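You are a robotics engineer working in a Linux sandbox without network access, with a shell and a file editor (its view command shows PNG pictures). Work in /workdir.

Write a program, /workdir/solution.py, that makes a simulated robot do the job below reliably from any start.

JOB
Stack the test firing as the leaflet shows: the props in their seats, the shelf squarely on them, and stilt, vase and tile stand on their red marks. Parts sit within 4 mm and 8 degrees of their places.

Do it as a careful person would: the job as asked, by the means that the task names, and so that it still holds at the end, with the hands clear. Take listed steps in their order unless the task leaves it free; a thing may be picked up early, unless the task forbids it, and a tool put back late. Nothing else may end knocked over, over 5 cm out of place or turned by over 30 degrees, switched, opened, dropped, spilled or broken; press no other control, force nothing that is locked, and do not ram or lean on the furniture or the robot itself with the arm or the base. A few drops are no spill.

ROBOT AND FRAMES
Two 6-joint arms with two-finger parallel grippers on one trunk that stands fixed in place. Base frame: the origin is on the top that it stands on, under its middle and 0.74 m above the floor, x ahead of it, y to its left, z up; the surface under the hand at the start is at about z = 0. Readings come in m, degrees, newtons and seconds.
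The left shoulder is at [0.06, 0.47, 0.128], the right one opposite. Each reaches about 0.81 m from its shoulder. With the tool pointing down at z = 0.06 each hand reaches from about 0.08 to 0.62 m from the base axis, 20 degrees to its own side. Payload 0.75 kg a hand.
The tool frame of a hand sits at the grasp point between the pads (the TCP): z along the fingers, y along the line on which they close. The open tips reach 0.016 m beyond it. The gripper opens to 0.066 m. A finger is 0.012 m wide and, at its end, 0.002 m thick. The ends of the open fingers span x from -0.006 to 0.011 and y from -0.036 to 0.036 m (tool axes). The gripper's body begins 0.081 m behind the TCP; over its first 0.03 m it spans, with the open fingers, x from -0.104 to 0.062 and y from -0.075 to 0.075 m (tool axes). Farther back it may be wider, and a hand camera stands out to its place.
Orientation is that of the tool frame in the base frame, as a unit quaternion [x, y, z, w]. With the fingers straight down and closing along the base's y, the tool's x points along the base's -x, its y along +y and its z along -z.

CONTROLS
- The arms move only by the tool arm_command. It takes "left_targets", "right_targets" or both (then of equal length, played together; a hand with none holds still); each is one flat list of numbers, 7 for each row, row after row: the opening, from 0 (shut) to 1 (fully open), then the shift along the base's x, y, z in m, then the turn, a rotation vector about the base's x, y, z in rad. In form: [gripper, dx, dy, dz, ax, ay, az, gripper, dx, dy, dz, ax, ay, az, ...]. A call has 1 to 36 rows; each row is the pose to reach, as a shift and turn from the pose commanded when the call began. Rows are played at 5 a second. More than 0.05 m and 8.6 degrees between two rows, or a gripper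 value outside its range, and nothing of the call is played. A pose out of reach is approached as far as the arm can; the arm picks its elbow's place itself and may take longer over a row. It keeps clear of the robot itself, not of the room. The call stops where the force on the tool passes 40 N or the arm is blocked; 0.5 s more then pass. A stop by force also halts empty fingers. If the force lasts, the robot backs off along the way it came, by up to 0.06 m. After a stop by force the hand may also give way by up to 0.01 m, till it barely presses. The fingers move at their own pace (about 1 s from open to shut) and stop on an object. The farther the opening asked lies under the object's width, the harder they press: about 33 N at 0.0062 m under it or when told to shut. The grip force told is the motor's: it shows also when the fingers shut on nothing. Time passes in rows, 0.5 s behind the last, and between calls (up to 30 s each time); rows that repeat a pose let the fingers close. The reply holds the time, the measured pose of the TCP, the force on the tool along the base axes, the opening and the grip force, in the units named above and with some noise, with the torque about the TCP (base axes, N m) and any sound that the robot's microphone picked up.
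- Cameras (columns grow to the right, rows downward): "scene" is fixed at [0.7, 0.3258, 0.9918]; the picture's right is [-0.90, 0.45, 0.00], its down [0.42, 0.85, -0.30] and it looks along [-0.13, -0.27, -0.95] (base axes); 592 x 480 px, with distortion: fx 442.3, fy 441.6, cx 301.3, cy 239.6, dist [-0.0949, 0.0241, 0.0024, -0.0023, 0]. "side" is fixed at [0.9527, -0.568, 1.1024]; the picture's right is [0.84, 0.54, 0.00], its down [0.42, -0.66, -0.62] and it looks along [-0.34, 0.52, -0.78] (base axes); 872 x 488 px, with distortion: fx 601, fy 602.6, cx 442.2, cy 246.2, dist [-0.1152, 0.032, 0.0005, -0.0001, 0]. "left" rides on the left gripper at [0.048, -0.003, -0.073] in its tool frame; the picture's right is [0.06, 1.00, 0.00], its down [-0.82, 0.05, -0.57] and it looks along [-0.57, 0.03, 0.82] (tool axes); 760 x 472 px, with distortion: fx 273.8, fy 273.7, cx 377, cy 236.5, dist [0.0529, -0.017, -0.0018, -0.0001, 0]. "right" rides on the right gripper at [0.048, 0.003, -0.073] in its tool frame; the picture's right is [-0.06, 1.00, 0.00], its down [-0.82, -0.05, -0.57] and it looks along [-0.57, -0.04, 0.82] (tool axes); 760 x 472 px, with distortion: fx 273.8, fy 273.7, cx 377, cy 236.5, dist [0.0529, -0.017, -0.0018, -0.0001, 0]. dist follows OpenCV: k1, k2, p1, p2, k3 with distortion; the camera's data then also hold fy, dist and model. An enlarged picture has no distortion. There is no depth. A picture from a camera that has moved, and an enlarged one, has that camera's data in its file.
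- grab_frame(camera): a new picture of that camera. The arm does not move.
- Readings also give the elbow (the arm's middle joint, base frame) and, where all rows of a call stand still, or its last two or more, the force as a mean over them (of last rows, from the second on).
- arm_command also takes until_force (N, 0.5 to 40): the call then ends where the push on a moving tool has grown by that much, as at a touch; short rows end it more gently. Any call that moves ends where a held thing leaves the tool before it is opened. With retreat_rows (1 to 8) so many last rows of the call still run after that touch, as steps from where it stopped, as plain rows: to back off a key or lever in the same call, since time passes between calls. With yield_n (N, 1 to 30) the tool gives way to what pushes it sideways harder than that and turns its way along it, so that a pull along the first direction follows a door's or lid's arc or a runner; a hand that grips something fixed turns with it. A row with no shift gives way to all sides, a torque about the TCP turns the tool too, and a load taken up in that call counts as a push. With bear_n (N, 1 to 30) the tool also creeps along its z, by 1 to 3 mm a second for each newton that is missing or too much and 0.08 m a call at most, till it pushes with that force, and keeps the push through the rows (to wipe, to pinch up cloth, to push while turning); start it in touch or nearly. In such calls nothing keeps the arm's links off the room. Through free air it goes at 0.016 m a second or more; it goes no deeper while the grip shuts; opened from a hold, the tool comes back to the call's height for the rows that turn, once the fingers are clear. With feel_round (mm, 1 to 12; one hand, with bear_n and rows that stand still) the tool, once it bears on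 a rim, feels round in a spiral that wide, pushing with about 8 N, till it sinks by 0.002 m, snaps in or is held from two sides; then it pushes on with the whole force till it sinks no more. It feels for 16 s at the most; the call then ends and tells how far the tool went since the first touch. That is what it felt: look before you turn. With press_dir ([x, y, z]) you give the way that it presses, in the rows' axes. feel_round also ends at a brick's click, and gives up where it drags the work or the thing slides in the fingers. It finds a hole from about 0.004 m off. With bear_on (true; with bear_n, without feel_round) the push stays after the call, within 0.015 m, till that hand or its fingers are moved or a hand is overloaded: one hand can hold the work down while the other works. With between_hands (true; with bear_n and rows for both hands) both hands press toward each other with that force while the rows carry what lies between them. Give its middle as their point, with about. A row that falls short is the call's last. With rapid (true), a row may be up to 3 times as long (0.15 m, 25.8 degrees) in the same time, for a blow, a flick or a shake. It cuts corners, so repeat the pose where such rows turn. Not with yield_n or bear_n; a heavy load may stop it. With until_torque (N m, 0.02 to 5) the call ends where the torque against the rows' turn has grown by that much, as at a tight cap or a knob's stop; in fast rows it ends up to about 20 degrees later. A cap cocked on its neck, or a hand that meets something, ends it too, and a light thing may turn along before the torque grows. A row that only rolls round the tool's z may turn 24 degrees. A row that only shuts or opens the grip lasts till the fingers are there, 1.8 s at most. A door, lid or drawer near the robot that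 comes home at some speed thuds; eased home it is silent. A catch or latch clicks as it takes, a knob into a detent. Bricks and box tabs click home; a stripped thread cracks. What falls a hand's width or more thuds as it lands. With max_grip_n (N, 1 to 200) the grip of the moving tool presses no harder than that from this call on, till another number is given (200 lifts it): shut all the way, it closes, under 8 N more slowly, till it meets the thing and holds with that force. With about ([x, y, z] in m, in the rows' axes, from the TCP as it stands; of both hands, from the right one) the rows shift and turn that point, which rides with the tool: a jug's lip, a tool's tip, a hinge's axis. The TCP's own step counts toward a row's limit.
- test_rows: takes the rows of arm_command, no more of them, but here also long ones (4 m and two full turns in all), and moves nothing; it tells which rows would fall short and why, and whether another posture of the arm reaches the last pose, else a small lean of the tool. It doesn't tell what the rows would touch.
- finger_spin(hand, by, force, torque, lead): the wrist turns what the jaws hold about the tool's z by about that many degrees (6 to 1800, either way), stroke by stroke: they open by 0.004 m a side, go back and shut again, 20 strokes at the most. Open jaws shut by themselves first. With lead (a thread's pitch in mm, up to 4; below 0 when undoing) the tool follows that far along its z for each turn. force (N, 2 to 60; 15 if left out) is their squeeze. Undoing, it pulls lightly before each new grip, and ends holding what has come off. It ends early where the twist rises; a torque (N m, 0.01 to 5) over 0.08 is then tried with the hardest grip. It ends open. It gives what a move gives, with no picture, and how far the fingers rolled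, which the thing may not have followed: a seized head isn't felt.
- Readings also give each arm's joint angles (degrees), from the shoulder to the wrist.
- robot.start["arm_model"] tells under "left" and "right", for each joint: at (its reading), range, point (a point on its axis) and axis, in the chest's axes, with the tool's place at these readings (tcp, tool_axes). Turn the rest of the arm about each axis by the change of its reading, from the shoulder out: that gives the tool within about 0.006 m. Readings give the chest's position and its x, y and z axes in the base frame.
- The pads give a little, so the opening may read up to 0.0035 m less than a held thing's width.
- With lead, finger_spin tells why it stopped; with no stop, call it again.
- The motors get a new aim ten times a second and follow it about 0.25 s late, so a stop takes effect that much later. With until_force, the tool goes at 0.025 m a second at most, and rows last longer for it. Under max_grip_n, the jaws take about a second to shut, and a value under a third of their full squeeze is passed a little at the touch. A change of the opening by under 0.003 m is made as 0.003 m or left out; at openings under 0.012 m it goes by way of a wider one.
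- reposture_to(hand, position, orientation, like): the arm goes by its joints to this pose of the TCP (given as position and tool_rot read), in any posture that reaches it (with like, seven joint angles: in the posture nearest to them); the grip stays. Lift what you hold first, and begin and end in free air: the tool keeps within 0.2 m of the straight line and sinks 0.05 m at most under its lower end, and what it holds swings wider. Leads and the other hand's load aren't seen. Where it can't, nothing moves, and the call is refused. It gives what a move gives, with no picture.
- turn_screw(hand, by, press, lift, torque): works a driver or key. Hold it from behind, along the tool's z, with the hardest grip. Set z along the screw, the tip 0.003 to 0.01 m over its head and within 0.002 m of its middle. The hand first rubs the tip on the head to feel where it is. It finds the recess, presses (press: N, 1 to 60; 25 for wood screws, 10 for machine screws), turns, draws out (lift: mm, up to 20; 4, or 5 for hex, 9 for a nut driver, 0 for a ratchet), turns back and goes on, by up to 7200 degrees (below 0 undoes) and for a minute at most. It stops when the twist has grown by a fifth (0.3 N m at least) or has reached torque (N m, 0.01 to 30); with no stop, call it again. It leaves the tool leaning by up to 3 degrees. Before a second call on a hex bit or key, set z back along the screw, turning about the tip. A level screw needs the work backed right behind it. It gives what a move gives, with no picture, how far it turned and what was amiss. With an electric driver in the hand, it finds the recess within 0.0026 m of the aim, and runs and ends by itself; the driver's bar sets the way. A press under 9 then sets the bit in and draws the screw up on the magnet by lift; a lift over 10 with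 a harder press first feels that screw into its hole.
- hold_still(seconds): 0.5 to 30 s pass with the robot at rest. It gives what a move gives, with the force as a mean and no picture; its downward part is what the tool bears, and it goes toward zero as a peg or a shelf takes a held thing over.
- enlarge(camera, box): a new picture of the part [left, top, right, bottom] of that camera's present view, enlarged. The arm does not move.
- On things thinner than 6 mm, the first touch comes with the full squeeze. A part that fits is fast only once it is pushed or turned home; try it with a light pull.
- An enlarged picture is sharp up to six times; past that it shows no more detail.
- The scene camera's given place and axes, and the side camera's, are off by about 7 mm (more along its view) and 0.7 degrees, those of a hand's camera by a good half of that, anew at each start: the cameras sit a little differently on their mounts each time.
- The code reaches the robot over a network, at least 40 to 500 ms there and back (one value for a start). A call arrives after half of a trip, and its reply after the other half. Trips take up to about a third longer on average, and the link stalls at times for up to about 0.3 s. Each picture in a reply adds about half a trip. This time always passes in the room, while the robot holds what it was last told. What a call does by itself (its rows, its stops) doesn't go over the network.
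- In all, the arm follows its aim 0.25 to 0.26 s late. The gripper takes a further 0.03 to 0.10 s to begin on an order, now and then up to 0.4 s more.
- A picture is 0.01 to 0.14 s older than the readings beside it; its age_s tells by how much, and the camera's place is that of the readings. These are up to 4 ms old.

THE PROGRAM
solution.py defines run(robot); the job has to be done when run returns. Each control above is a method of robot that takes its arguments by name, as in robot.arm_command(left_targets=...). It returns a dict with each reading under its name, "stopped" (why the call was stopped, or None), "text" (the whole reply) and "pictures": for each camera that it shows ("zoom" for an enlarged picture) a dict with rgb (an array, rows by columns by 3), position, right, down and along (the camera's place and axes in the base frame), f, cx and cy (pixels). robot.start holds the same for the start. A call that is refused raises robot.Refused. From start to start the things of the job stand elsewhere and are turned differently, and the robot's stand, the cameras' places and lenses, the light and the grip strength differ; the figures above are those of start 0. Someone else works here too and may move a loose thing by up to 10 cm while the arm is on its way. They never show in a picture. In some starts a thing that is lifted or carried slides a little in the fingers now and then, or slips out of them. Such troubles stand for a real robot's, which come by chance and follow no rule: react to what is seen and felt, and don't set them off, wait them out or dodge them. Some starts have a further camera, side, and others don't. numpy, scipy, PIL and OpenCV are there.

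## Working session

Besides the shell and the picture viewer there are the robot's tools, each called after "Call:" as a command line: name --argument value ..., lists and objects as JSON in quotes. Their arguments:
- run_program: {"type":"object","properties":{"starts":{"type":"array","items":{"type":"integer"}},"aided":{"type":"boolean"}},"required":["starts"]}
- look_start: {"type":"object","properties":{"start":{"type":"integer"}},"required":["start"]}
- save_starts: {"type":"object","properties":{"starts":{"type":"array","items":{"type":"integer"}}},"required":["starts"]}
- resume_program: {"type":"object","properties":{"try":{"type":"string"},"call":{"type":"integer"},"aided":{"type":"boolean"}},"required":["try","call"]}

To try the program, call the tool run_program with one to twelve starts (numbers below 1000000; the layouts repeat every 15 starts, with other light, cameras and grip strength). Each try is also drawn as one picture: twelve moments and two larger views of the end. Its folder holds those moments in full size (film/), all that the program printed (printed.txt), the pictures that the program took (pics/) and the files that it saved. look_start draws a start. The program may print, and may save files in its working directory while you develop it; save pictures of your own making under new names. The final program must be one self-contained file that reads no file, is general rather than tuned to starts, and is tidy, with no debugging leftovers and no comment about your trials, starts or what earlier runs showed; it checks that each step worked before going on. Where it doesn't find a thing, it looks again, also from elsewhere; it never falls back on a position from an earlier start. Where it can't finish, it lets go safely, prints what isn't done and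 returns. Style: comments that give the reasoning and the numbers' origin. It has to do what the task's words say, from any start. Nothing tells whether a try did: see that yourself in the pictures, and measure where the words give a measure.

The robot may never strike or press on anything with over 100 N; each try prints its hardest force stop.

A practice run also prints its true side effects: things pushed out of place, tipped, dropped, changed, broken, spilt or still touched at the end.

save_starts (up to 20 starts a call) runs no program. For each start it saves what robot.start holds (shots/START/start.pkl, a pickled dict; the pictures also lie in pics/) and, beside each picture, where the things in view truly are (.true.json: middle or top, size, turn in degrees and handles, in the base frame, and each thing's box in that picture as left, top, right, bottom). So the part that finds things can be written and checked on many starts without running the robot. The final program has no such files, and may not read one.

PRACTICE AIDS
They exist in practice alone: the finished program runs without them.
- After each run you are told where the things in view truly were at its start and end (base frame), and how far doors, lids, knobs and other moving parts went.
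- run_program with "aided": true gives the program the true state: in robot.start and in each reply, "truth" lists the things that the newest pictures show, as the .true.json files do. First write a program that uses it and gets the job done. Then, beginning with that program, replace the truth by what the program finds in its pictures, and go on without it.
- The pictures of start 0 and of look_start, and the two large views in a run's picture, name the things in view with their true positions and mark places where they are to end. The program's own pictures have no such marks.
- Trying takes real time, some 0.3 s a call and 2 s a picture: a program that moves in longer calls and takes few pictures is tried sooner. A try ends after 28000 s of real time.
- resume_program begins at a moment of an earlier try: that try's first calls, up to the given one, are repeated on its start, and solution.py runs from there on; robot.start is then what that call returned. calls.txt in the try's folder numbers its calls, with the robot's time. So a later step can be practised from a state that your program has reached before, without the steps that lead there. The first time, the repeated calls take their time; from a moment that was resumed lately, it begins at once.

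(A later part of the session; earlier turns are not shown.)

```bash
cd /workdir && cat src/e_hand.py src/f_plan.py
```

```text
# ---------------------------------------------------------------------------
# A hand: an arm that knows, from its camera, where its fingers truly are.
# ---------------------------------------------------------------------------
# The readings' error is modelled as an offset in each joint, a slack in each
# that is forgotten as the posture changes, and a shift of the arm's base against
# the frame in which the scene camera placed the things.
OFFSET_DOUBT = np.array([2, 2, 2, 3, 3, 3]) * DEG
SLACK_DOUBT, SLACK_MEMORY, SLACK_FLOOR = 0.35 * DEG, 60 * DEG, 0.06 * DEG
BASE_DOUBT = np.array([15, 15, 3]) * MM
FIRST_DOUBT = np.diag(np.r_[OFFSET_DOUBT, [SLACK_DOUBT] * 6, BASE_DOUBT] ** 2)
# Balls round the gripper's body (x, y, z, radius in tool axes): the fingers'
# rail, the block behind it, the camera and the wrist.
BODY = np.array([(0, y, -88, 22) for y in range(-60, 61, 20)]
                + [(-90, 0, -84, 26), (-65, 0, -88, 26), (-40, 0, -100, 26)]
                + [(48, 0, -80, 16), (48, 0, -97, 16)]
                + [(0, 0, z, 38) for z in range(-120, -211, -30)]) * MM
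# The links are bars of some 22 mm radius; the rest is for the doubt in their places.
LINK_RADIUS = 27 * MM
# The gaps kept on the way by the fingers and by the arm, and what will do at need.
# The first allows for a load that has slid down.
ROOMS = np.array([(22, 15), (15, 15), (15, 8), (12, 2), (6, 0), (3, 0), (0, 0)]) * MM
# Someone may move a part unseen, so the fingers travel above the tallest one:
# the vase on the board, 82 mm high.
SAFE_HEIGHT = 95 * MM
ROW_SHIFT, ROW_TURN = 30 * MM, 8 * DEG  # the most for a row, under the limits
# How far a gripped thing may be from where it was. If it slides, it stays in the
# plane of the pads, so that doubt is in tool axes.
IN_HAND = doubt(0.5, 0.5, 0.6, 0.6)
SLID = np.diag([4 * MM, 0.2 * MM, 4 * MM, 0.2 * DEG, 8 * DEG, 0.2 * DEG]) ** 2
PAD = np.array([3, 0, 11]) * MM  # the middle of the fingertips' pads, in tool axes


def size_of(step):
    """A step as one length. Height matters less, and a turn acts over 35 mm."""
    return max(norm(step[:2]), abs(step[2]) / 2, 35 * MM * norm(step[3:]))


class Hand(Arm):
    def __init__(self, robot, name, bench):
        super().__init__(robot, name)
        self.bench, self.held = bench, None
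        # The held thing's pose in tool axes: as last seen, and as it was gripped.
        self.grasp = self.gripped = None
        self.grip_share = 0.0  # how well it matched then; a slide shows as a drop
        self.failures = collections.Counter()  # of each grip
        self.mount = inv(self.told) @ Picture(robot.start["pictures"][name]).told
        self.mount_share = 0.0
        self.error, self.error_cov = np.zeros(15), FIRST_DOUBT.copy()
        # Parked ahead of its shoulder and a little outward, it hides nothing.
        self.home = self.inverse(pose(self.shoulder + (0.25, -0.08 * self.side, 0.11),
                                      hand_axes(0, 0)))

    def true_frames(self, q):
        T, places, axes = self.frames(q + self.error[:6] + self.error[6:12])
        return shifted(T, self.error[12:]), places + self.error[12:], axes

    @property
    def tool(self):
        return self.true_frames(self.q)[0]

    def joints_for(self, T):
        return self.inverse(shifted(T, -self.error[12:])) - self.error[:6] - self.error[6:12]

    def span(self, T):
        return norm(self.to_wrist(T) - self.error[12:])

    def fingers(self, tool):
        return [Thing("finger", tool @ pose((0, side * self.width / 2, 0)), None, shape, True)
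                for side, shape in FINGERS.items()]

    def hold(self, thing):
        """Take note that the thing rides with the hand from now on; None ends that."""
        if self.held:
            self.held.rides = False
        self.held = thing
        if thing:
            thing.rides, thing.doubt = True, IN_HAND
            self.grasp = self.gripped = inv(self.tool) @ thing.T
            self.grip_share = thing.share
        # A change of load bends the arm anew.
        self.give_cov[:, 0, 0] += (0.25 * DEG) ** 2
        self.error_cov[6:12, 6:12] += np.eye(6) * (0.15 * DEG) ** 2

    def follow(self, legs, free=True):
        before = self.q
        try:
            super().follow(legs, free)
        finally:
            kept = np.exp(-norm(self.q - before) / SLACK_MEMORY)
            scale = np.r_[np.ones(6), np.full(6, kept), np.ones(3)]
            self.error *= scale
            self.error_cov *= np.outer(scale, scale)
            self.error_cov[6:12, 6:12] += np.eye(6) * (
                (1 - kept ** 2) * SLACK_DOUBT ** 2 + SLACK_FLOOR ** 2)
            if self.held:
                self.held.T = self.tool @ self.grasp

    # -- Looking ------------------------------------------------------------
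    def find_mount(self):
        """Find the camera's true place on the hand, from the open fingertips."""
        zoom = self.robot.enlarge(camera=self.name, box=[230, 130, 530, 316])
        picture, fingers = Picture(zoom["pictures"]["zoom"]), self.fingers(pose())
        for finger in fingers:
            finger.rides = False
        view = View(picture, self.mount, doubt(4, 4, 0.4, 0.4))
        fits = [Fit([view], fingers, fingers, (50, 35, 25) + FAR[:-2],
                    np.r_[aside, 0, 0, 0, 0])
                for aside in [(0, 0), *circle(5 * MM, n=4)]]
        fit = max(fits, key=matched)
        if fit.share > max(self.mount_share, POOR_MATCH):
            self.mount, self.mount_share = fit.camera, fit.share

    def look(self, sought=None, from_above=False):
        """Take a picture, and correct the hand's pose and the things' by it.

        The held thing and the sought one are also looked for farther off. The
        hand's camera tells distances poorly, which a view from above makes up for.
        """
        picture = Picture(self.robot.grab_frame(camera=self.name)["pictures"][self.name])
        tool, places, axes = self.true_frames(self.q)
        camera = tool @ self.mount
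        J = np.c_[np.cross(axes, camera[:3, 3] - places), axes].T
        J = np.c_[J, J, np.eye(6, 3)]
        view = View(picture, camera, J @ self.error_cov @ J.T)
        # Setting out from the pose as gripped keeps one wrong fit from lasting.
        if self.held:
            self.held.T = tool @ self.gripped
        things, watched = self.bench.things + self.fingers(tool), self.bench.watched

        def fitted(views, reaches, first):
            fit = Fit(views, things, watched, reaches, first, NEAR[2] if views[1:] else NEAR[0])
            if not (self.held and self.seek_slide(fit)):
                return fit
            self.held.T = camera @ inv(fit.camera) @ fit.seen[self.held].T
            return Fit(views, things, watched, NEAR, step_between(camera, fit.camera), NEAR[2])

        found = best_camera(view, things, watched)
        if found.share < GOOD_MATCH:
            # An earlier picture may have misled the hand, which then is too sure of itself.
            wider = self.error_cov + FIRST_DOUBT / 4
            anew = best_camera(view._replace(cov=J @ wider @ J.T), things, watched)
            if anew.share > found.share + 0.08:
                self.error_cov, view, found = wider, anew.views[0], anew
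        fit = fitted([view], NEAR, step_between(camera, found.camera))
        if fit.share < POOR_MATCH:
            raise Trouble(f"the {self.name} camera does not show what was expected")
        if from_above:
            above = self.bench.close_view(self.held.middle)._replace(balls=self.balls(self.q))
            both = fitted([view, above], FAR[1:], step_between(camera, fit.camera))
            points, share = both.match(self.held, 1)
            if points >= 20 and share >= CLEAR_MATCH and both.share > fit.share - 0.1:
                fit = both
        gain = self.error_cov @ J.T @ np.linalg.inv(view.cov)
        self.error += gain @ step_between(camera, fit.camera)
        self.error_cov -= gain @ (view.cov - fit.camera_cov) @ gain.T
        if sought and fit.seen[sought].share < GOOD_MATCH:
            aside = [np.r_[way, 0, 0, 0, 0] for way in [(0, 0), *circle(5 * MM, n=4)]]
            fit.seek(sought, aside, 16 * sought.doubt)
        for thing in watched:
            twin = fit.seen[thing]
            thing.points, thing.share = twin.points, twin.share
            if thing.in_sight and not self.bench.covered(thing):
                thing.T = twin.T
        if self.held:
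            if self.held.in_sight:
                self.grasp = self.mount @ inv(fit.camera) @ self.held.T
            self.held.T = self.tool @ self.grasp
        return fit

    def seek_slide(self, fit):
        """Try the held thing's last pose, and new ones if it matches far worse than it did."""
        held, tool = self.held, fit.camera @ inv(self.mount)
        before, axes = fit.seen[held], block_diag(tool[:3, :3], tool[:3, :3])
        spread, last = axes @ SLID @ axes.T, step_between(before.T, tool @ self.grasp)

        def poor():
            points, share = fit.match(held, -1)
            return (fit.seen[held].share < max(self.grip_share - 0.15, CLEAR_MATCH)
                    or points >= 20 and share < CLEAR_MATCH)

        if size_of(last) > 1.5 * MM:
            fit.seek(held, [last], spread, 0.02, NEAR)
        if poor():  # its weight may draw it down till the pads are at its very top
            drops = np.outer(np.arange(3, 22, 3) * MM, np.r_[-UP, 0, 0, 0])
            fit.seek(held, drops, spread, reaches=NEAR)
        if poor():
            lever = fit.seen[held].p - apply(tool, PAD)
            steps = [np.r_[np.cross(swing, lever), swing]
                     for swing in np.outer([0, -8 * DEG, 8 * DEG], tool[:3, 1])]
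            steps += [axes @ (x, 0, z, 0, 0, 0) for x, z in circle(5 * MM, n=4)]
            fit.seek(held, steps, spread)
        return fit.seen[held] is not before

    # -- Moving -------------------------------------------------------------
    def balls(self, q):
        """Balls (x, y, z, radius) that cover the arm, but for its fingers."""
        T, (shoulder, _, elbow, wrist, _, _), axes = self.true_frames(q)
        # The upper arm runs straight for most of its length, then bends to the elbow.
        bar = turn(-ELBOW_BEND * axes[1]) @ (elbow - shoulder)
        links = np.r_[np.linspace(shoulder, shoulder + bar, 24), np.linspace(elbow, wrist, 16)]
        return np.c_[np.r_[apply(T, BODY[:, :3]), links],
                     np.r_[BODY[:, 3], np.full(len(links), LINK_RADIUS)]]

    def gaps(self, q, width, things, load=None):
        """The least gaps to the things: of the fingers with a (shape, grasp) load,
        and of the rest of the arm."""
        fine = [shape.skin + (0, side * width / 2, 0) for side, shape in FINGERS.items()]
        fine = np.vstack(fine + ([apply(load[1], load[0].skin)] if load else []))
        balls = self.balls(q)
        return np.array([clearance(apply(self.true_frames(q)[0], fine), 0, things),
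                         clearance(balls[:, :3], balls[:, 3], things)])

    def slide(self, T, pace=8 * MM, free=True):
        """Go straight to a pose nearby. Four rows or more end truest."""
        start, step = self.tool, step_between(self.tool, T)
        count = max(int(1.6 * max(norm(step[:3]) / pace, norm(step[3:]) / (3 * DEG))) + 2, 4)
        self.follow([[self.joints_for(nudged(start, step * f)) for f in eased(count)]], free)

    def raised(self, q, lift):
        """The joints that hold the tool higher up, drawn in where the reach ends."""
        T = shifted(self.true_frames(q)[0], lift * UP)
        way = self.to_wrist(T)
        level = np.sqrt(max(max(self.span(self.true_frames(q)[0]), 0.58) ** 2 - way[2] ** 2, 0.04))
        T = shifted(T, way * (1, 1, 0) * min(level / norm(way[:2]) - 1, 0))
        return np.clip(self.joints_for(T), np.minimum(JOINT_LOW, q), np.maximum(JOINT_HIGH, q))

    def leg(self, a, b):
        """Rows of joint readings from a to b."""
        poses = [self.forward(q) for q in np.linspace(a, b, 7)]
        steps = np.array([step_between(*pair) for pair in zip(poses, poses[1:])])
        rows = 6 * max(norm(steps[:, :3]).max() / ROW_SHIFT, norm(steps[:, 3:]).max() / ROW_TURN)
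        return [a + (b - a) * f for f in eased(int(1.7 * rows) + 2)] if rows > 0.03 else [b]

    def safe_lift(self, q):
        """How far the hand has to rise from a posture to pass over the board's parts."""
        points = np.r_[[(0, 0, 16 * MM)], BODY[:, :3]]
        if self.held:
            points = np.r_[points, apply(self.grasp, self.held.shape.points)]
        return max(SAFE_HEIGHT - apply(self.true_frames(q)[0], points)[:, 2].min(), 0)

    def ways(self, q):
        """Postures to pass on the way to q: at a safe height, at others, then detours."""
        safe = np.array([self.safe_lift(self.q), self.safe_lift(q)])
        lifts = np.array(list(itertools.product([0, 30, 60, 100, 150], repeat=2))) * MM
        for first, last in [safe, *sorted(lifts, key=lambda pair: np.maximum(
                pair - safe, 5 * (safe - pair)).sum())]:
            yield [self.raised(self.q, first), self.raised(q, last)]
        chance = np.random.default_rng(0)
        for _ in range(40):
            a, b = (self.raised(end, chance.uniform(0, 80 * MM)) for end in (self.q, q))
            via = self.raised(a + (b - a) * chance.uniform(0, 1, 6), chance.uniform(0, 120 * MM))
            yield [a, via, b]

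    def travel(self, q):
        """Go to a posture by the first way that keeps clear of everything."""
        things = [thing for thing in self.bench.things if thing is not self.held]
        load = self.held and (self.held.shape, self.grasp)
        ends = [(self.forward(end)[:3, 3], self.gaps(end, self.width, things, load))
                for end in (self.q, q)]

        def clear(row, room):
            # Near its ends, a way cannot have much more room than they have.
            near = [gaps - 2 * MM + 0.15 * norm(self.forward(row)[:3, 3] - p) for p, gaps in ends]
            return (self.gaps(row, self.width, things, load) >= np.min([room, *near], 0)).all()

        for room, way in itertools.product(ROOMS, self.ways(q)):
            pairs = list(zip([self.q, *way], [*way, q]))
            if all(clear(row, room) for a, b in pairs
                   for row in np.linspace(a, b, 2 * len(self.leg(a, b)))):
                legs = [self.leg(a, b) for a, b in pairs if norm(b - a) > 1e-3]
                return self.follow(legs or [[q]])
        raise Trouble(f"the {self.name} arm finds no clear way")

    def close_in(self, T, within, point=pose(), pace=8 * MM):
        """Slide to a pose, again and again till a point of the tool is near enough.

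        Every move ends some 0.7 mm off at random, which the readings show.
        """
        for _ in range(5):
            if size_of(step_between(self.tool @ point, T @ point)) < within:
                return
            self.slide(T, pace)


def best_camera(view, things, watched):
    """Fit the camera to the standing things: from its expected pose, then from likely others.

    Where the pose is in doubt by millimetres, some edges may match their neighbours'.
    So the search then goes on till nearly all of them match.
    """
    standing = [thing for thing in watched if not thing.rides]
    enough = SURE_MATCH + 0.05 if np.trace(view.cov[:3, :3]) > (10 * MM) ** 2 else GOOD_MATCH
    fit = Fit([view], things, standing, NEAR, loose_within=0)
    chance = np.random.default_rng(0)
    for count in (1, 12, 40):
        if fit.share >= enough:
            break
        guesses = [view.camera] + [nudged(view.camera, step) for step in
                                   chance.multivariate_normal(np.zeros(6), view.cov, count - 1)]
        found = [(score, swung(view.picture, guess, shift)) for guess in guesses
                 for score, shift in Edges(view, guess, things, standing, 12)
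                 .best_shifts(guess, 90, 3)]
        found.sort(key=lambda pair: -pair[0])
        fits = [Fit([view], things, standing, FAR, step_between(view.camera, first), 0)
                for _, first in found[:4]]
        fit = max([fit, *fits], key=matched)
    return fit


# ---------------------------------------------------------------------------
# Planning: which hand takes a part, and how, so that both ends of its trip are
# within reach and leave room for the hand.
# ---------------------------------------------------------------------------
STAND_OFF = 35 * MM  # from here on the fingers go straight in, steered by the camera
HOVER = 22 * MM  # and from this height a part goes straight down
LONGEST_SPAN = FULL_REACH - 11 * MM  # leaves the elbow some 20 degrees of bend
AMPLE_GAPS = np.array([8, 14]) * MM  # for the fingers, and for the arm that no camera sees
EASY_TRIP, HARD_TRIP = 4.0, 8.0  # costs with room and reach to spare, and with little of them
# For each part: the point between the pads (mm), the hand's headings (degrees)
# and the part's width there. Props and tiles hang from above their middles; the
# shelf is taken by the bar between its two finger holes, higher up if it lies on a top.
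GRIPS = {
    "stilt": [((0, 0, 8), range(0, 120, 15), 42)],
    "bowl": [((0, 0, 25), [0], 57)],
    "prop": [((0, 0, 44), [0], 25)],
    "shelf": [((0, 0, z), [0, 180], 24) for z in (6, 8)],
    "vase": [((0, 0, 21), [0], 52.6)],
    "stand": [((0, y, 11), [90], 25.8) for y in (-24, -12, 0, 12, 24)],
    **dict.fromkeys(SLOTS, [((0, y, 37), [90], 7) for y in (-4, 0, 4)] + [((0, 0, 38), [0], 26)]),
}
# More holds for fallen parts, with the fingertips short of the top under them: the point,
# the turn from a grip along the part's y, and the width. A flat tile is taken by its sides
# or its ends, and the stand by one end, on which it is then set to be turned further.
NIPS = {
    "stand": [((0, -20, 9), (90, 0, 0), 18), ((0, -20, 6), (0, 0, 90), 25.8)],
    **dict.fromkeys(SLOTS, [((x, 0, z), (roll, 0, 0), width) for x in (-5, 5)
                            for z, roll, width in ((38, 0, 26), (25, 90, 50))]),
}
Grip = collections.namedtuple("Grip", "key T width opening cost")
Trip = collections.namedtuple("Trip", "cost thing hand grip take put")
cheapest = operator.itemgetter(0)  # plans and options begin with their cost


def grips_on(thing):
    """A steep hand sees its target from above, and a grip over the middle of a part is
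    not twisted by its weight. The fingers open with millimetres to spare, with few only
    in a tight place. A fallen part may be taken from any side."""
    holds = [(point, rot_z(heading * DEG), width)
             for point, headings, width in GRIPS[thing.name] for heading in headings]
    tilts, steepest, spares = range(-30, 91, 10), 0, (18, 8)
    if thing.fallen:
        tilts, steepest, spares = range(-165, 181, 15), 75, (12, 6)
        holds += [(point, turn(np.array(spin) * DEG), width)
                  for point, spin, width in NIPS.get(thing.name, [])]
    for (k, (point, R, width)), tilt, spare in itertools.product(enumerate(holds), tilts, spares):
        R = R @ hand_axes(0, tilt * DEG)
        cost = ((abs(tilt) - steepest) / 45) ** 2 + (point[1] / 25) ** 2 + 4 * (spare < 10)
        if thing.name == "prop":  # leaning back, the camera gets over it and loses its foot
            cost += np.clip(-10 - tilt, 0, 20) / 15
        yield Grip((thing.name, k, tilt), pose(np.array(point) * MM - R @ PAD, R),
                   width * MM, min((width + spare) * MM, FULL_OPENING), cost)


def alike_turns(shape):
    """The turns about the vertical that leave a shape as it was."""
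    return [pose(R=rot_z(a)) for a in np.arange(0, 2 * np.pi - 1e-6, shape.period or 10 * DEG)]


def backed(tool, by):
    return tool @ pose((0, 0, -by))


def strain(hand, tools):
    """What the poses cost the arm: infinite out of its reach, high near its limits."""
    span = max(hand.span(T) for T in tools)
    if span > LONGEST_SPAN:
        return np.inf
    joints = np.array([hand.joints_for(T) for T in tools])
    spare = min((joints - JOINT_LOW).min(), (JOINT_HIGH - joints).min())
    if spare < 0:
        return np.inf
    return max(1 - (LONGEST_SPAN - span) / (25 * MM), 0) ** 2 + max(1 - spare / (10 * DEG), 0) ** 2


def best_turn(hand, thing, at, grip, others):
    """(cost, turn) of the best way to hold a thing that stands at a pose."""
    there = thing.moved_to(at)
    options = []
    for spin in alike_turns(thing.shape):
        tool = at @ spin @ grip.T
        tools = [tool, backed(tool, STAND_OFF), shifted(tool, HOVER * UP)]
        # The fingers close as level as the part lets them, and never point upward.
        slant = 35 * DEG if thing.shape.period else 12 * DEG
        if abs(tool[2, 1]) < np.sin(slant) and tool[2, 2] < np.sin(5 * DEG):
            options.append((strain(hand, tools) + 3 * abs(tool[2, 1]), spin, tools))
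    best = (np.inf, None)
    for cost, spin, tools in sorted(options, key=cheapest):
        if cost >= best[0]:
            break
        joints = [hand.joints_for(T) for T in tools]
        gaps = np.min([hand.gaps(q, grip.opening, others) for q in joints], 0)
        if min(*gaps, *hand.gaps(joints[0], grip.opening, [there])) > 1 * MM:
            sight = np.linspace((tools[0] @ hand.mount)[:3, 3], at[:3, 3] + 12 * MM * UP, 12)
            hidden = clearance(sight[:-3], 0, others, 8 * MM) < 8 * MM
            cost += 3 * (np.maximum(1 - gaps / AMPLE_GAPS, 0) ** 2).sum() + 2 * hidden
            best = min(best, (cost, spin), key=cheapest)
    return best


def best_trip(hands, thing, start, goal, others):
    """The cheapest way for one hand to carry a thing from start to goal, if any."""
    best = Trip(np.inf, *[None] * 5)
    for grip in sorted(grips_on(thing.moved_to(start)), key=lambda grip: grip.cost):
        for hand in hands:
            cost, spins = grip.cost + 0.5 * hand.failures[grip.key] ** 2, []
            for at in (goal, start):
                if cost < best.cost:
                    more, spin = best_turn(hand, thing, at, grip, others)
                    cost += more
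                    spins.append(spin)
            if cost < best.cost:
                best = Trip(cost, thing, hand, grip, *spins[::-1])
    return best


def free_spots(reach, tops, others):
    """Poses on the tops that leave room round a thing of some reach, and miss the seats."""
    foot = at_height(circle(reach + 15 * MM, n=12), 4 * MM)
    spots = []
    for top in tops:
        half = top.shape.high[:2] - reach - 10 * MM
        for xy in itertools.product(*(np.arange(-h, h, 15 * MM) for h in half)):
            T = top.T @ pose((*xy, TOPS[top.name] * MM))
            to_seat = norm(np.array(SEATS)[:, :2] * MM - xy).min() if top.name == "slab" else np.inf
            if (to_seat > reach + 20 * MM and clearance(apply(T, foot), 0, others) > 0
                    and clearance(apply(T, [(0, 0, reach + 21 * MM)]), reach, others) > 20 * MM):
                spots.append(T)
    return spots


def best_relay(hands, thing, spots, goal, others):
    """(cost, first trip, spot) for putting a thing down, and taking it on to a goal, if any.

    Spots between the arms come first, as both can reach them; then those near the thing.
    """
    def farthest(spot):
        return max(norm(spot[:2, 3] - hand.shoulder[:2]) for hand in hands)

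    best = (np.inf, None, None)
    if not best_trip(hands, thing, thing.T, thing.T, others).hand:
        return best
    for order in (farthest, lambda spot: norm(spot[:3, 3] - thing.p)):
        for spot in sorted(spots, key=order)[:24:1 + 2 * (len(spots) > 8)]:
            first = best_trip(hands, thing, thing.T, spot, others)
            cost = first.cost
            if cost < best[0] and goal is not None:
                cost += best_trip(hands, thing, spot, goal, others).cost
            best = min(best, (cost, first, spot), key=cheapest)
        if best[0] < EASY_TRIP:
            break
    return best


def lookout(hand, point, things):
    """A posture with room all round that looks at a point, the picture's width along y."""
    x, y, _ = point - hand.shoulder
    for back, tilt in itertools.product((0.22, 0.26, 0.3), (20, 30, 10, 40, 0, -10)):
        lean = turn(np.array([y, -x, 0]) / np.hypot(x, y) * tilt * DEG)
        tool = backed(pose(point, lean @ hand_axes(0, 0)), back)
        q = hand.joints_for(tool)
        if strain(hand, [tool]) == 0 and hand.gaps(q, FULL_OPENING, things).min() > 29 * MM:
            return q
    return None
```

```bash
cd /workdir && cat src/g_scene.py
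```

```text
# ---------------------------------------------------------------------------
# The bench: where everything stands, found in the scene camera's pictures.
# ---------------------------------------------------------------------------
# Tall things come first, since they may hide a bit of the low ones.
PARTS = ["vase", "prop", "prop", "prop", "shelf", "bowl",
         "green tile", "blue tile", "stand", "stilt"]
SCENE_DOUBT = doubt(7, 10, 0.7, 0.7)  # of the camera's given place, as the task tells
FOUND, ROUGHLY_FOUND = doubt(8, 0.05, 0.05, 12), doubt(30, 0.05, 0.05, 8)
FOUND_LYING, ASKEW = doubt(8, 1, 6, 12), doubt(4, 4, 10, 10)
# The shelf may lie on hidden things, but is large enough to show its own height and slant.
SHELF_ASKEW = doubt(20, 40, 15, 12)
# Turns that only small things tell apart: the shelf's marks and the stilt's tips.
LOOK_ALIKE = {"shelf": (0, 180), "stilt": range(0, 120, 20)}
# Enlarged views are this wide: one for finding parts, one for setting them.
WIDE_VIEW, CLOSE_VIEW = 0.42, 0.25


def at(bearer, place):
    return bearer.T @ pose(np.array(place) * MM)


def shows(view, point):
    point = apply(inv(view.camera), point)
    return point[2] > 0 and view.picture.holds(view.picture.pixels(point), 4)


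def convincing(part):
    """The rank of a fit: among those that match well enough, more edges count."""
    return part.share >= FAIR_MATCH, part.evidence


def cells(top, size):
    """Poses on a top, in a grid of about that size."""
    lines = [np.linspace(low, high, 2 * int(np.ceil((high - low) / size)) + 1)[1::2]
             for low, high in zip(top.shape.low[:2], top.shape.high[:2])]
    return [top.T @ pose((x, y, TOPS[top.name] * MM)) for x, y in itertools.product(*lines)]


def candidates(name, poses, ground, view_of, size, blur, signed=True):
    """Where a shape's outline shows within a cell's size of the poses, the likeliest first."""
    found = []
    for T in poses:
        guess = Thing(name, T)
        view = view_of(guess.middle)
        if view:
            scale = view.picture.f[0] / norm(guess.middle - view.camera[:3, 3])
            shrink = int(np.clip(blur * scale, 1, 4))
            edges = Edges(view, view.camera, [ground, guess], [guess], 3 * shrink)
            found += [(score, slid(view.picture, view.camera, guess, shift)) for score, shift
                      in edges.best_shifts(view.camera, 0.72 * size * scale, shrink, 2, signed)]
    distinct = []
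    for _, T in sorted(found, key=lambda pair: -pair[0])[:80]:
        if all(norm(T[:3, 3] - other[:3, 3]) > 6 * MM for other in distinct):
            distinct.append(T)
    return distinct


class Bench:
    def __init__(self, robot):
        self.robot, self.things = robot, [Thing("table", pose())]
        self.camera, self.whole, self.zooms = None, None, []
        self.doubtful = set()  # the names of parts that have slipped, or have misled a hand

    def named(self, *names):
        return [thing for thing in self.things if thing.name in names]

    def besides(self, thing):
        return [other for other in self.things if other is not thing]

    @property
    def watched(self):
        """The things whose shapes and places are known well enough to steer by."""
        return self.named("board", "slab", *PARTS)

    @property
    def missing(self):
        present = collections.Counter(thing.name for thing in self.things)
        return list((collections.Counter(PARTS) - present).elements())

    def covered(self, thing):
        """Whether a standing part has another one right over it."""
        above = thing.middle + np.outer(np.arange(5, 80, 5) * MM, UP)
        others = [other for other in self.besides(thing) if not other.rides]
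        return thing.name in PARTS and not thing.rides and clearance(above, 0, others, 0) < 0

    def sites(self, name, *bearers):
        """Where a part may sit on or in something, rather than stand on a top."""
        places = {"prop": [("slab", seat) for seat in SEATS],
                  "bowl": [("stilt", BOWL_REST)],
                  "shelf": [("board", SHELF_STORE), ("slab", SHELF_REST)]}.get(name, [])
        if name in SLOTS:
            places = [("board", slot) for slot in RACK_SLOTS]
            places += [("stand", slot) for slot in SLOTS.values()]
        return [at(thing, place) for bearer, place in places for thing in self.named(bearer)
                if bearer in bearers or not bearers]

    def depth_at(self, T, part):
        """How deep a part at a pose is sunk into what bears it."""
        line = T[:3, 3] + np.outer(np.arange(0.5, 20) * MM, UP)
        return MM * sum(clearance(point[None], 0, self.besides(part)) < 0 for point in line)

    def spots_for(self, part, *tops):
        """Where a part can be put down for a while; tiles and shelf have their own places."""
        spots = []
        if part.name in ("shelf", *SLOTS):
            others = [other for other in self.named("leaflet", *PARTS) if other is not part]
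            shifts = SHELF_PLAY if part.name == "shelf" else [(0, 0, 0)]
            spots = [T for site in self.sites(part.name, "board") for shift in shifts
                     for T in [site @ pose(np.array(shift) * MM)]
                     if clearance(apply(T, part.shape.skin), 0, others) > 3 * MM]
            if not part.fallen:
                return spots
        reach = norm(part.shape.points[:, :2]).max()
        return spots + free_spots(reach, self.named(*tops), self.besides(part))

    # -- Views --------------------------------------------------------------
    def whole_view(self, point):
        view = View(self.whole, self.camera, FIXED)
        return view if shows(view, point) else None

    def box_round(self, point, width):
        point, size = apply(inv(self.camera), point), self.whole.size
        box = np.minimum(size / size[0] * width * self.whole.f[0] / point[2], size).astype(int)
        corner = np.clip(self.whole.pixels(point) - box / 2, 0, size - box).astype(int)
        return np.r_[corner, corner + box]

    def enlarged(self, box, cov):
        reply = self.robot.enlarge(camera="scene", box=box.tolist())
        return View(Picture(reply["pictures"]["zoom"]), self.camera, cov)

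    def wide_view(self, point):
        """An enlarged view with the point well inside; one of this survey, if it will do."""
        if not self.whole_view(point):
            return None
        box = self.box_round(point, WIDE_VIEW)
        for other, view in self.zooms:
            if (np.abs(other - box)[:2] < 0.3 * (box[2:] - box[:2])).all():
                return view
        self.zooms.append((box, self.enlarged(box, FIXED)))
        return self.zooms[-1][1]

    def close_view(self, point):
        return self.enlarged(self.box_round(point, CLOSE_VIEW), doubt(0.5, 0.01, 0.001, 0.001))

    # -- Finding ------------------------------------------------------------
    def survey(self):
        """Check each thing at its place, and search for those that are not there."""
        self.whole = Picture(self.robot.grab_frame(camera="scene")["pictures"]["scene"])
        self.zooms = []
        if not self.named("slab"):
            self.find_kiln()
        self.find_leaflet()
        # A part that fell may now hide another, so it is sought before the rest are checked.
        for name in self.missing:
            self.search(name, self.wide_view)
        for part in self.confirm():
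            if self.doubtful or not part.upright:  # what fell may have knocked it
                self.doubtful.add(part.name)
            if not self.admit(self.best_of(part.name, [part.T], self.wide_view), CLEAR_MATCH):
                self.search(part.name, self.wide_view)

    def confirm(self):
        """Fit the parts that show at their places; take the others off the list."""
        parts = [part for part in self.named(*PARTS) if not (part.rides or self.covered(part))]
        stack = at(self.named("slab")[0], (0, 0, 70))[:3, 3]
        stacked = [part for part in parts if norm(part.p - stack) < 0.1]
        close = stacked and self.close_view(stack)
        views = {part: close if part in stacked else self.wide_view(part.middle) for part in parts}
        fits = {id(view): Fit([view], self.things, self.things[1:3] + parts, NEAR)
                for view in {id(view): view for view in views.values() if view}.values()}
        lost = []
        for part, view in views.items():
            twin = view and fits[id(view)].seen[part]
            if twin and twin.in_sight:
                part.T = twin.T
            elif not twin or twin.points >= 20:
                lost.append(part)
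        self.things = [thing for thing in self.things if thing not in lost]
        return lost

    def find_kiln(self):
        """Find the slab by its outline, and the board under it. Their known sizes
        then tell the camera's true height and slant."""
        self.camera, table = self.whole.told, self.things[0]
        view = View(self.whole, self.camera, FIXED)
        dark = Thing("board", pose(), shape=Shape().block(999, 999, 0, 12, "board", "board").done())
        poses = [spun(shifted(T, SLAB_PLACE[2] * MM * UP), yaw * DEG)
                 for T in cells(table, 0.25) for yaw in range(0, 180, 10)]
        found, fits = candidates("slab", poses, dark, self.whole_view, 0.25, 8 * MM), []
        for T, yaw in itertools.product(found[:3], (0, np.pi)):
            slab = Thing("slab", spun(T, yaw), FOUND)
            slab = Fit([view], [dark, slab], [slab], FAR[2:]).seen[slab]
            board = Thing("board", at(slab, -SLAB_PLACE), FOUND)
            fits.append(Fit([view._replace(cov=SCENE_DOUBT)], [table, board, slab],
                            [board, slab], FAR[2:]))
        fit = max(fits, key=matched, default=None)
        if not fit or fit.share < CLEAR_MATCH:
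            raise Trouble("the board with the slab is not in sight")
        self.camera, (_, board, slab) = fit.camera, fit.seen.values()
        views = [self.wide_view(at(board, (0, y, 12))[:3, 3]) for y in (0, -220, 220)]
        fit = Fit([view for view in views if view], [table, board, slab], [board, slab], NEAR)
        self.things += [Thing(thing.name, fit.seen[thing].T) for thing in (board, slab)]

    def find_leaflet(self):
        """The leaflet is only in the arms' way. It faces the board, within 60 degrees."""
        def best_of(poses):
            return self.best_of("leaflet", poses, self.whole_view, ROUGHLY_FOUND)

        table, board = self.things[:2]
        before = self.named("leaflet")
        self.things = [thing for thing in self.things if thing not in before]
        leaflet = best_of([thing.T for thing in before])
        if leaflet.share < SURE_MATCH:
            poses = [spun(T, yaw * DEG) @ pose(R=LEAFLET_SLANT) for T in cells(table, 0.12)
                     if board.distances(T[None, :3, 3]) > 0 for yaw in range(-60, 61, 6)]
            found = candidates("leaflet", poses, table, self.whole_view, 0.12, 10 * MM)
            leaflet = best_of(found[:5] + [thing.T for thing in before])
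        self.things += [Thing("leaflet", leaflet.T)] if leaflet.share >= CLEAR_MATCH else before

    def unease(self, part):
        """What is taken off a part's match where it is sunk into a thing, floats or would tip."""
        at_site = any(norm(part.p - T[:3, 3]) < 6 * MM for T in self.sites(part.name))
        if at_site or part.doubt is SHELF_ASKEW:
            return 0
        skin = apply(part.T, part.shape.skin)
        gaps = np.min([thing.distances(skin) for thing in self.things], 0)
        off = max(abs(gaps.min()) - 1 * MM, 0)
        feet = (skin[gaps < 4 * MM] - part.middle)[:, :2]
        borne = (feet @ circle(1, n=8).T > -3 * MM).any(0).all()
        return off / (15 * MM) + 0.2 * (not (part.upright or borne))

    def best_of(self, name, poses, view_of, spread=None, second=None):
        """The thing, fitted from the one of the poses that ends in the best match.
        A second view, if there is one, has to bear it out."""
        def vacant(thing):
            return clearance(thing.middle[None], 0, self.named(*PARTS)) > 0

        best = Thing(name, pose())
        poses = [T @ pose(R=rot_z(yaw * DEG)) for T in poses for yaw in LOOK_ALIKE.get(name, [0])]
        for guess in (Thing(name, T, spread) for T in poses):
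            if spread is None:
                guess.doubt = FOUND if guess.upright else FOUND_LYING
            view = vacant(guess) and view_of(guess.middle)
            if view and best.share < PLAIN_MATCH:
                twin = Fit([view], self.things + [guess], [guess], FAR[1:]).seen[guess]
                if name in PARTS and twin.fallen and twin.in_sight:
                    twin = other_way_round(view, self.things, twin) or twin
                if second and twin.in_sight:
                    twin.doubt = ASKEW if guess.doubt is FOUND_LYING else guess.doubt
                    fit = Fit([view, second], self.things + [twin], [twin], FAR[1:])
                    twin = fit.seen[twin]
                    twin.share = fit.share_of_all
                if name in PARTS and convincing(twin) > convincing(best):
                    twin.share -= self.unease(twin)
                    twin.share *= vacant(twin) and has_its_colour(view, self.things, twin)
                # Of the shelf's 350 points, up to 80 fit the leaflet's foot as well.
                if twin.in_sight and (name != "shelf" or twin.points > 120):
                    best = max(best, twin, key=convincing)
        return best

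    def admit(self, part, least):
        if part.share >= least:
            self.things.append(Thing(part.name, part.T, STANDING if part.upright else LYING))
        return part.share >= least

    def guesses(self, name, view_of):
        """Batches of poses for a part: its sites; then on each top square, askew or fallen."""
        def rests_on(top, T):
            foot = np.r_[Thing(name, T).middle[:2], at(top, (0, 0, TOPS[top.name]))[2, 3]]
            return (top.distances([foot - MM * UP]) < 0
                    and clearance((foot + MM * UP)[None], 0, self.named(*TOPS)) > 0)

        turns = [pose(R=rot_z(yaw * DEG)) for yaw in range(0, 360, 15)]
        yield self.sites(name)
        if name in SLOTS:
            yield [T @ jam for T in self.sites(name) for jam in JAMS]
        if name == "shelf":  # nothing keeps it in the middle of its rests or props
            poses = [T @ stance for T in self.sites(name) for stance in turns[:12]]
            yield candidates(name, poses, self.named("board")[0], view_of, 0.1, 3 * MM)[:4]
        stances = [turns[:1], turns[1:round(SHAPES[name].period / (15 * DEG))],
                   [T @ way for T in turns for way in lying(name)]]
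        for tops in (self.named("board", "slab", "shelf"), self.named("table")):
            for batch, top in itertools.product(stances, tops):
                poses = [T @ stance for T in cells(top, 0.1) for stance in batch]
                found = candidates(name, poses, top, view_of, 0.1, 1.5 * MM)
                yield [T for T in found if rests_on(top, T)][:8]

    def search(self, name, view_of, second=None):
        """List a part, if it is found. One that gave no trouble is far likelier to stand."""
        best = Thing(name, pose())
        for poses in self.guesses(name, view_of):
            found = self.best_of(name, poses, view_of, second=second)
            if found.upright or name in self.doubtful or best.share < FAIR_MATCH:
                best = max(best, found, key=convincing)
            if best.share >= SURE_MATCH:
                break
        if not best.upright:
            self.doubtful.add(name)
        for signed, enough in ((True, PLAIN_MATCH), (False, SURE_MATCH)):
            if name in self.doubtful and view_of == self.wide_view and best.share < enough:
                spread = SHELF_ASKEW if name == "shelf" else None
                askew = self.best_of(name, self.tumbled(name, signed), view_of, spread, second)
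                if askew.share > GOOD_MATCH:
                    best = max(best, askew, key=convincing)
        self.admit(best, FAIR_MATCH)

    def tumbled(self, name, signed):
        """Poses at any slant, for a part that leans on something or lies across it."""
        shape, tops = SHAPES[name], self.named(*TOPS)
        steepest = 135 if name in FALLEN else 45  # flat parts do not fall over
        slants = [rot_z(yaw * DEG) @ rot_y(lean * DEG) @ rot_z(spin * DEG)
                  for yaw in range(0, 360, 15) for lean in range(0, steepest + 1, 15)
                  for spin in ((0, 90) if shape.period else (0,))]
        blur = max(1.5 * MM, shape.radius / 30)
        for top in self.named("board", "shelf"):
            poses = [T @ pose(max(25 * MM, shape.radius / 2) * UP, R) @ pose(-shape.middle)
                     for T in cells(top, 0.1) for R in slants]
            found = candidates(name, poses, top, self.wide_view, 0.1, blur, signed)
            for T in found[:30 if top.name == "board" else 12]:
                # A picture tells only the line of sight; the part is where that meets a top.
                way = apply(T, shape.middle) - self.camera[:3, 3]
                line = [shifted(T, way / norm(way) * far * MM) for far in range(-50, 50)]
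                yield next((T for T in line if clearance(apply(T, shape.skin), 0, tops) < 0), T)
```

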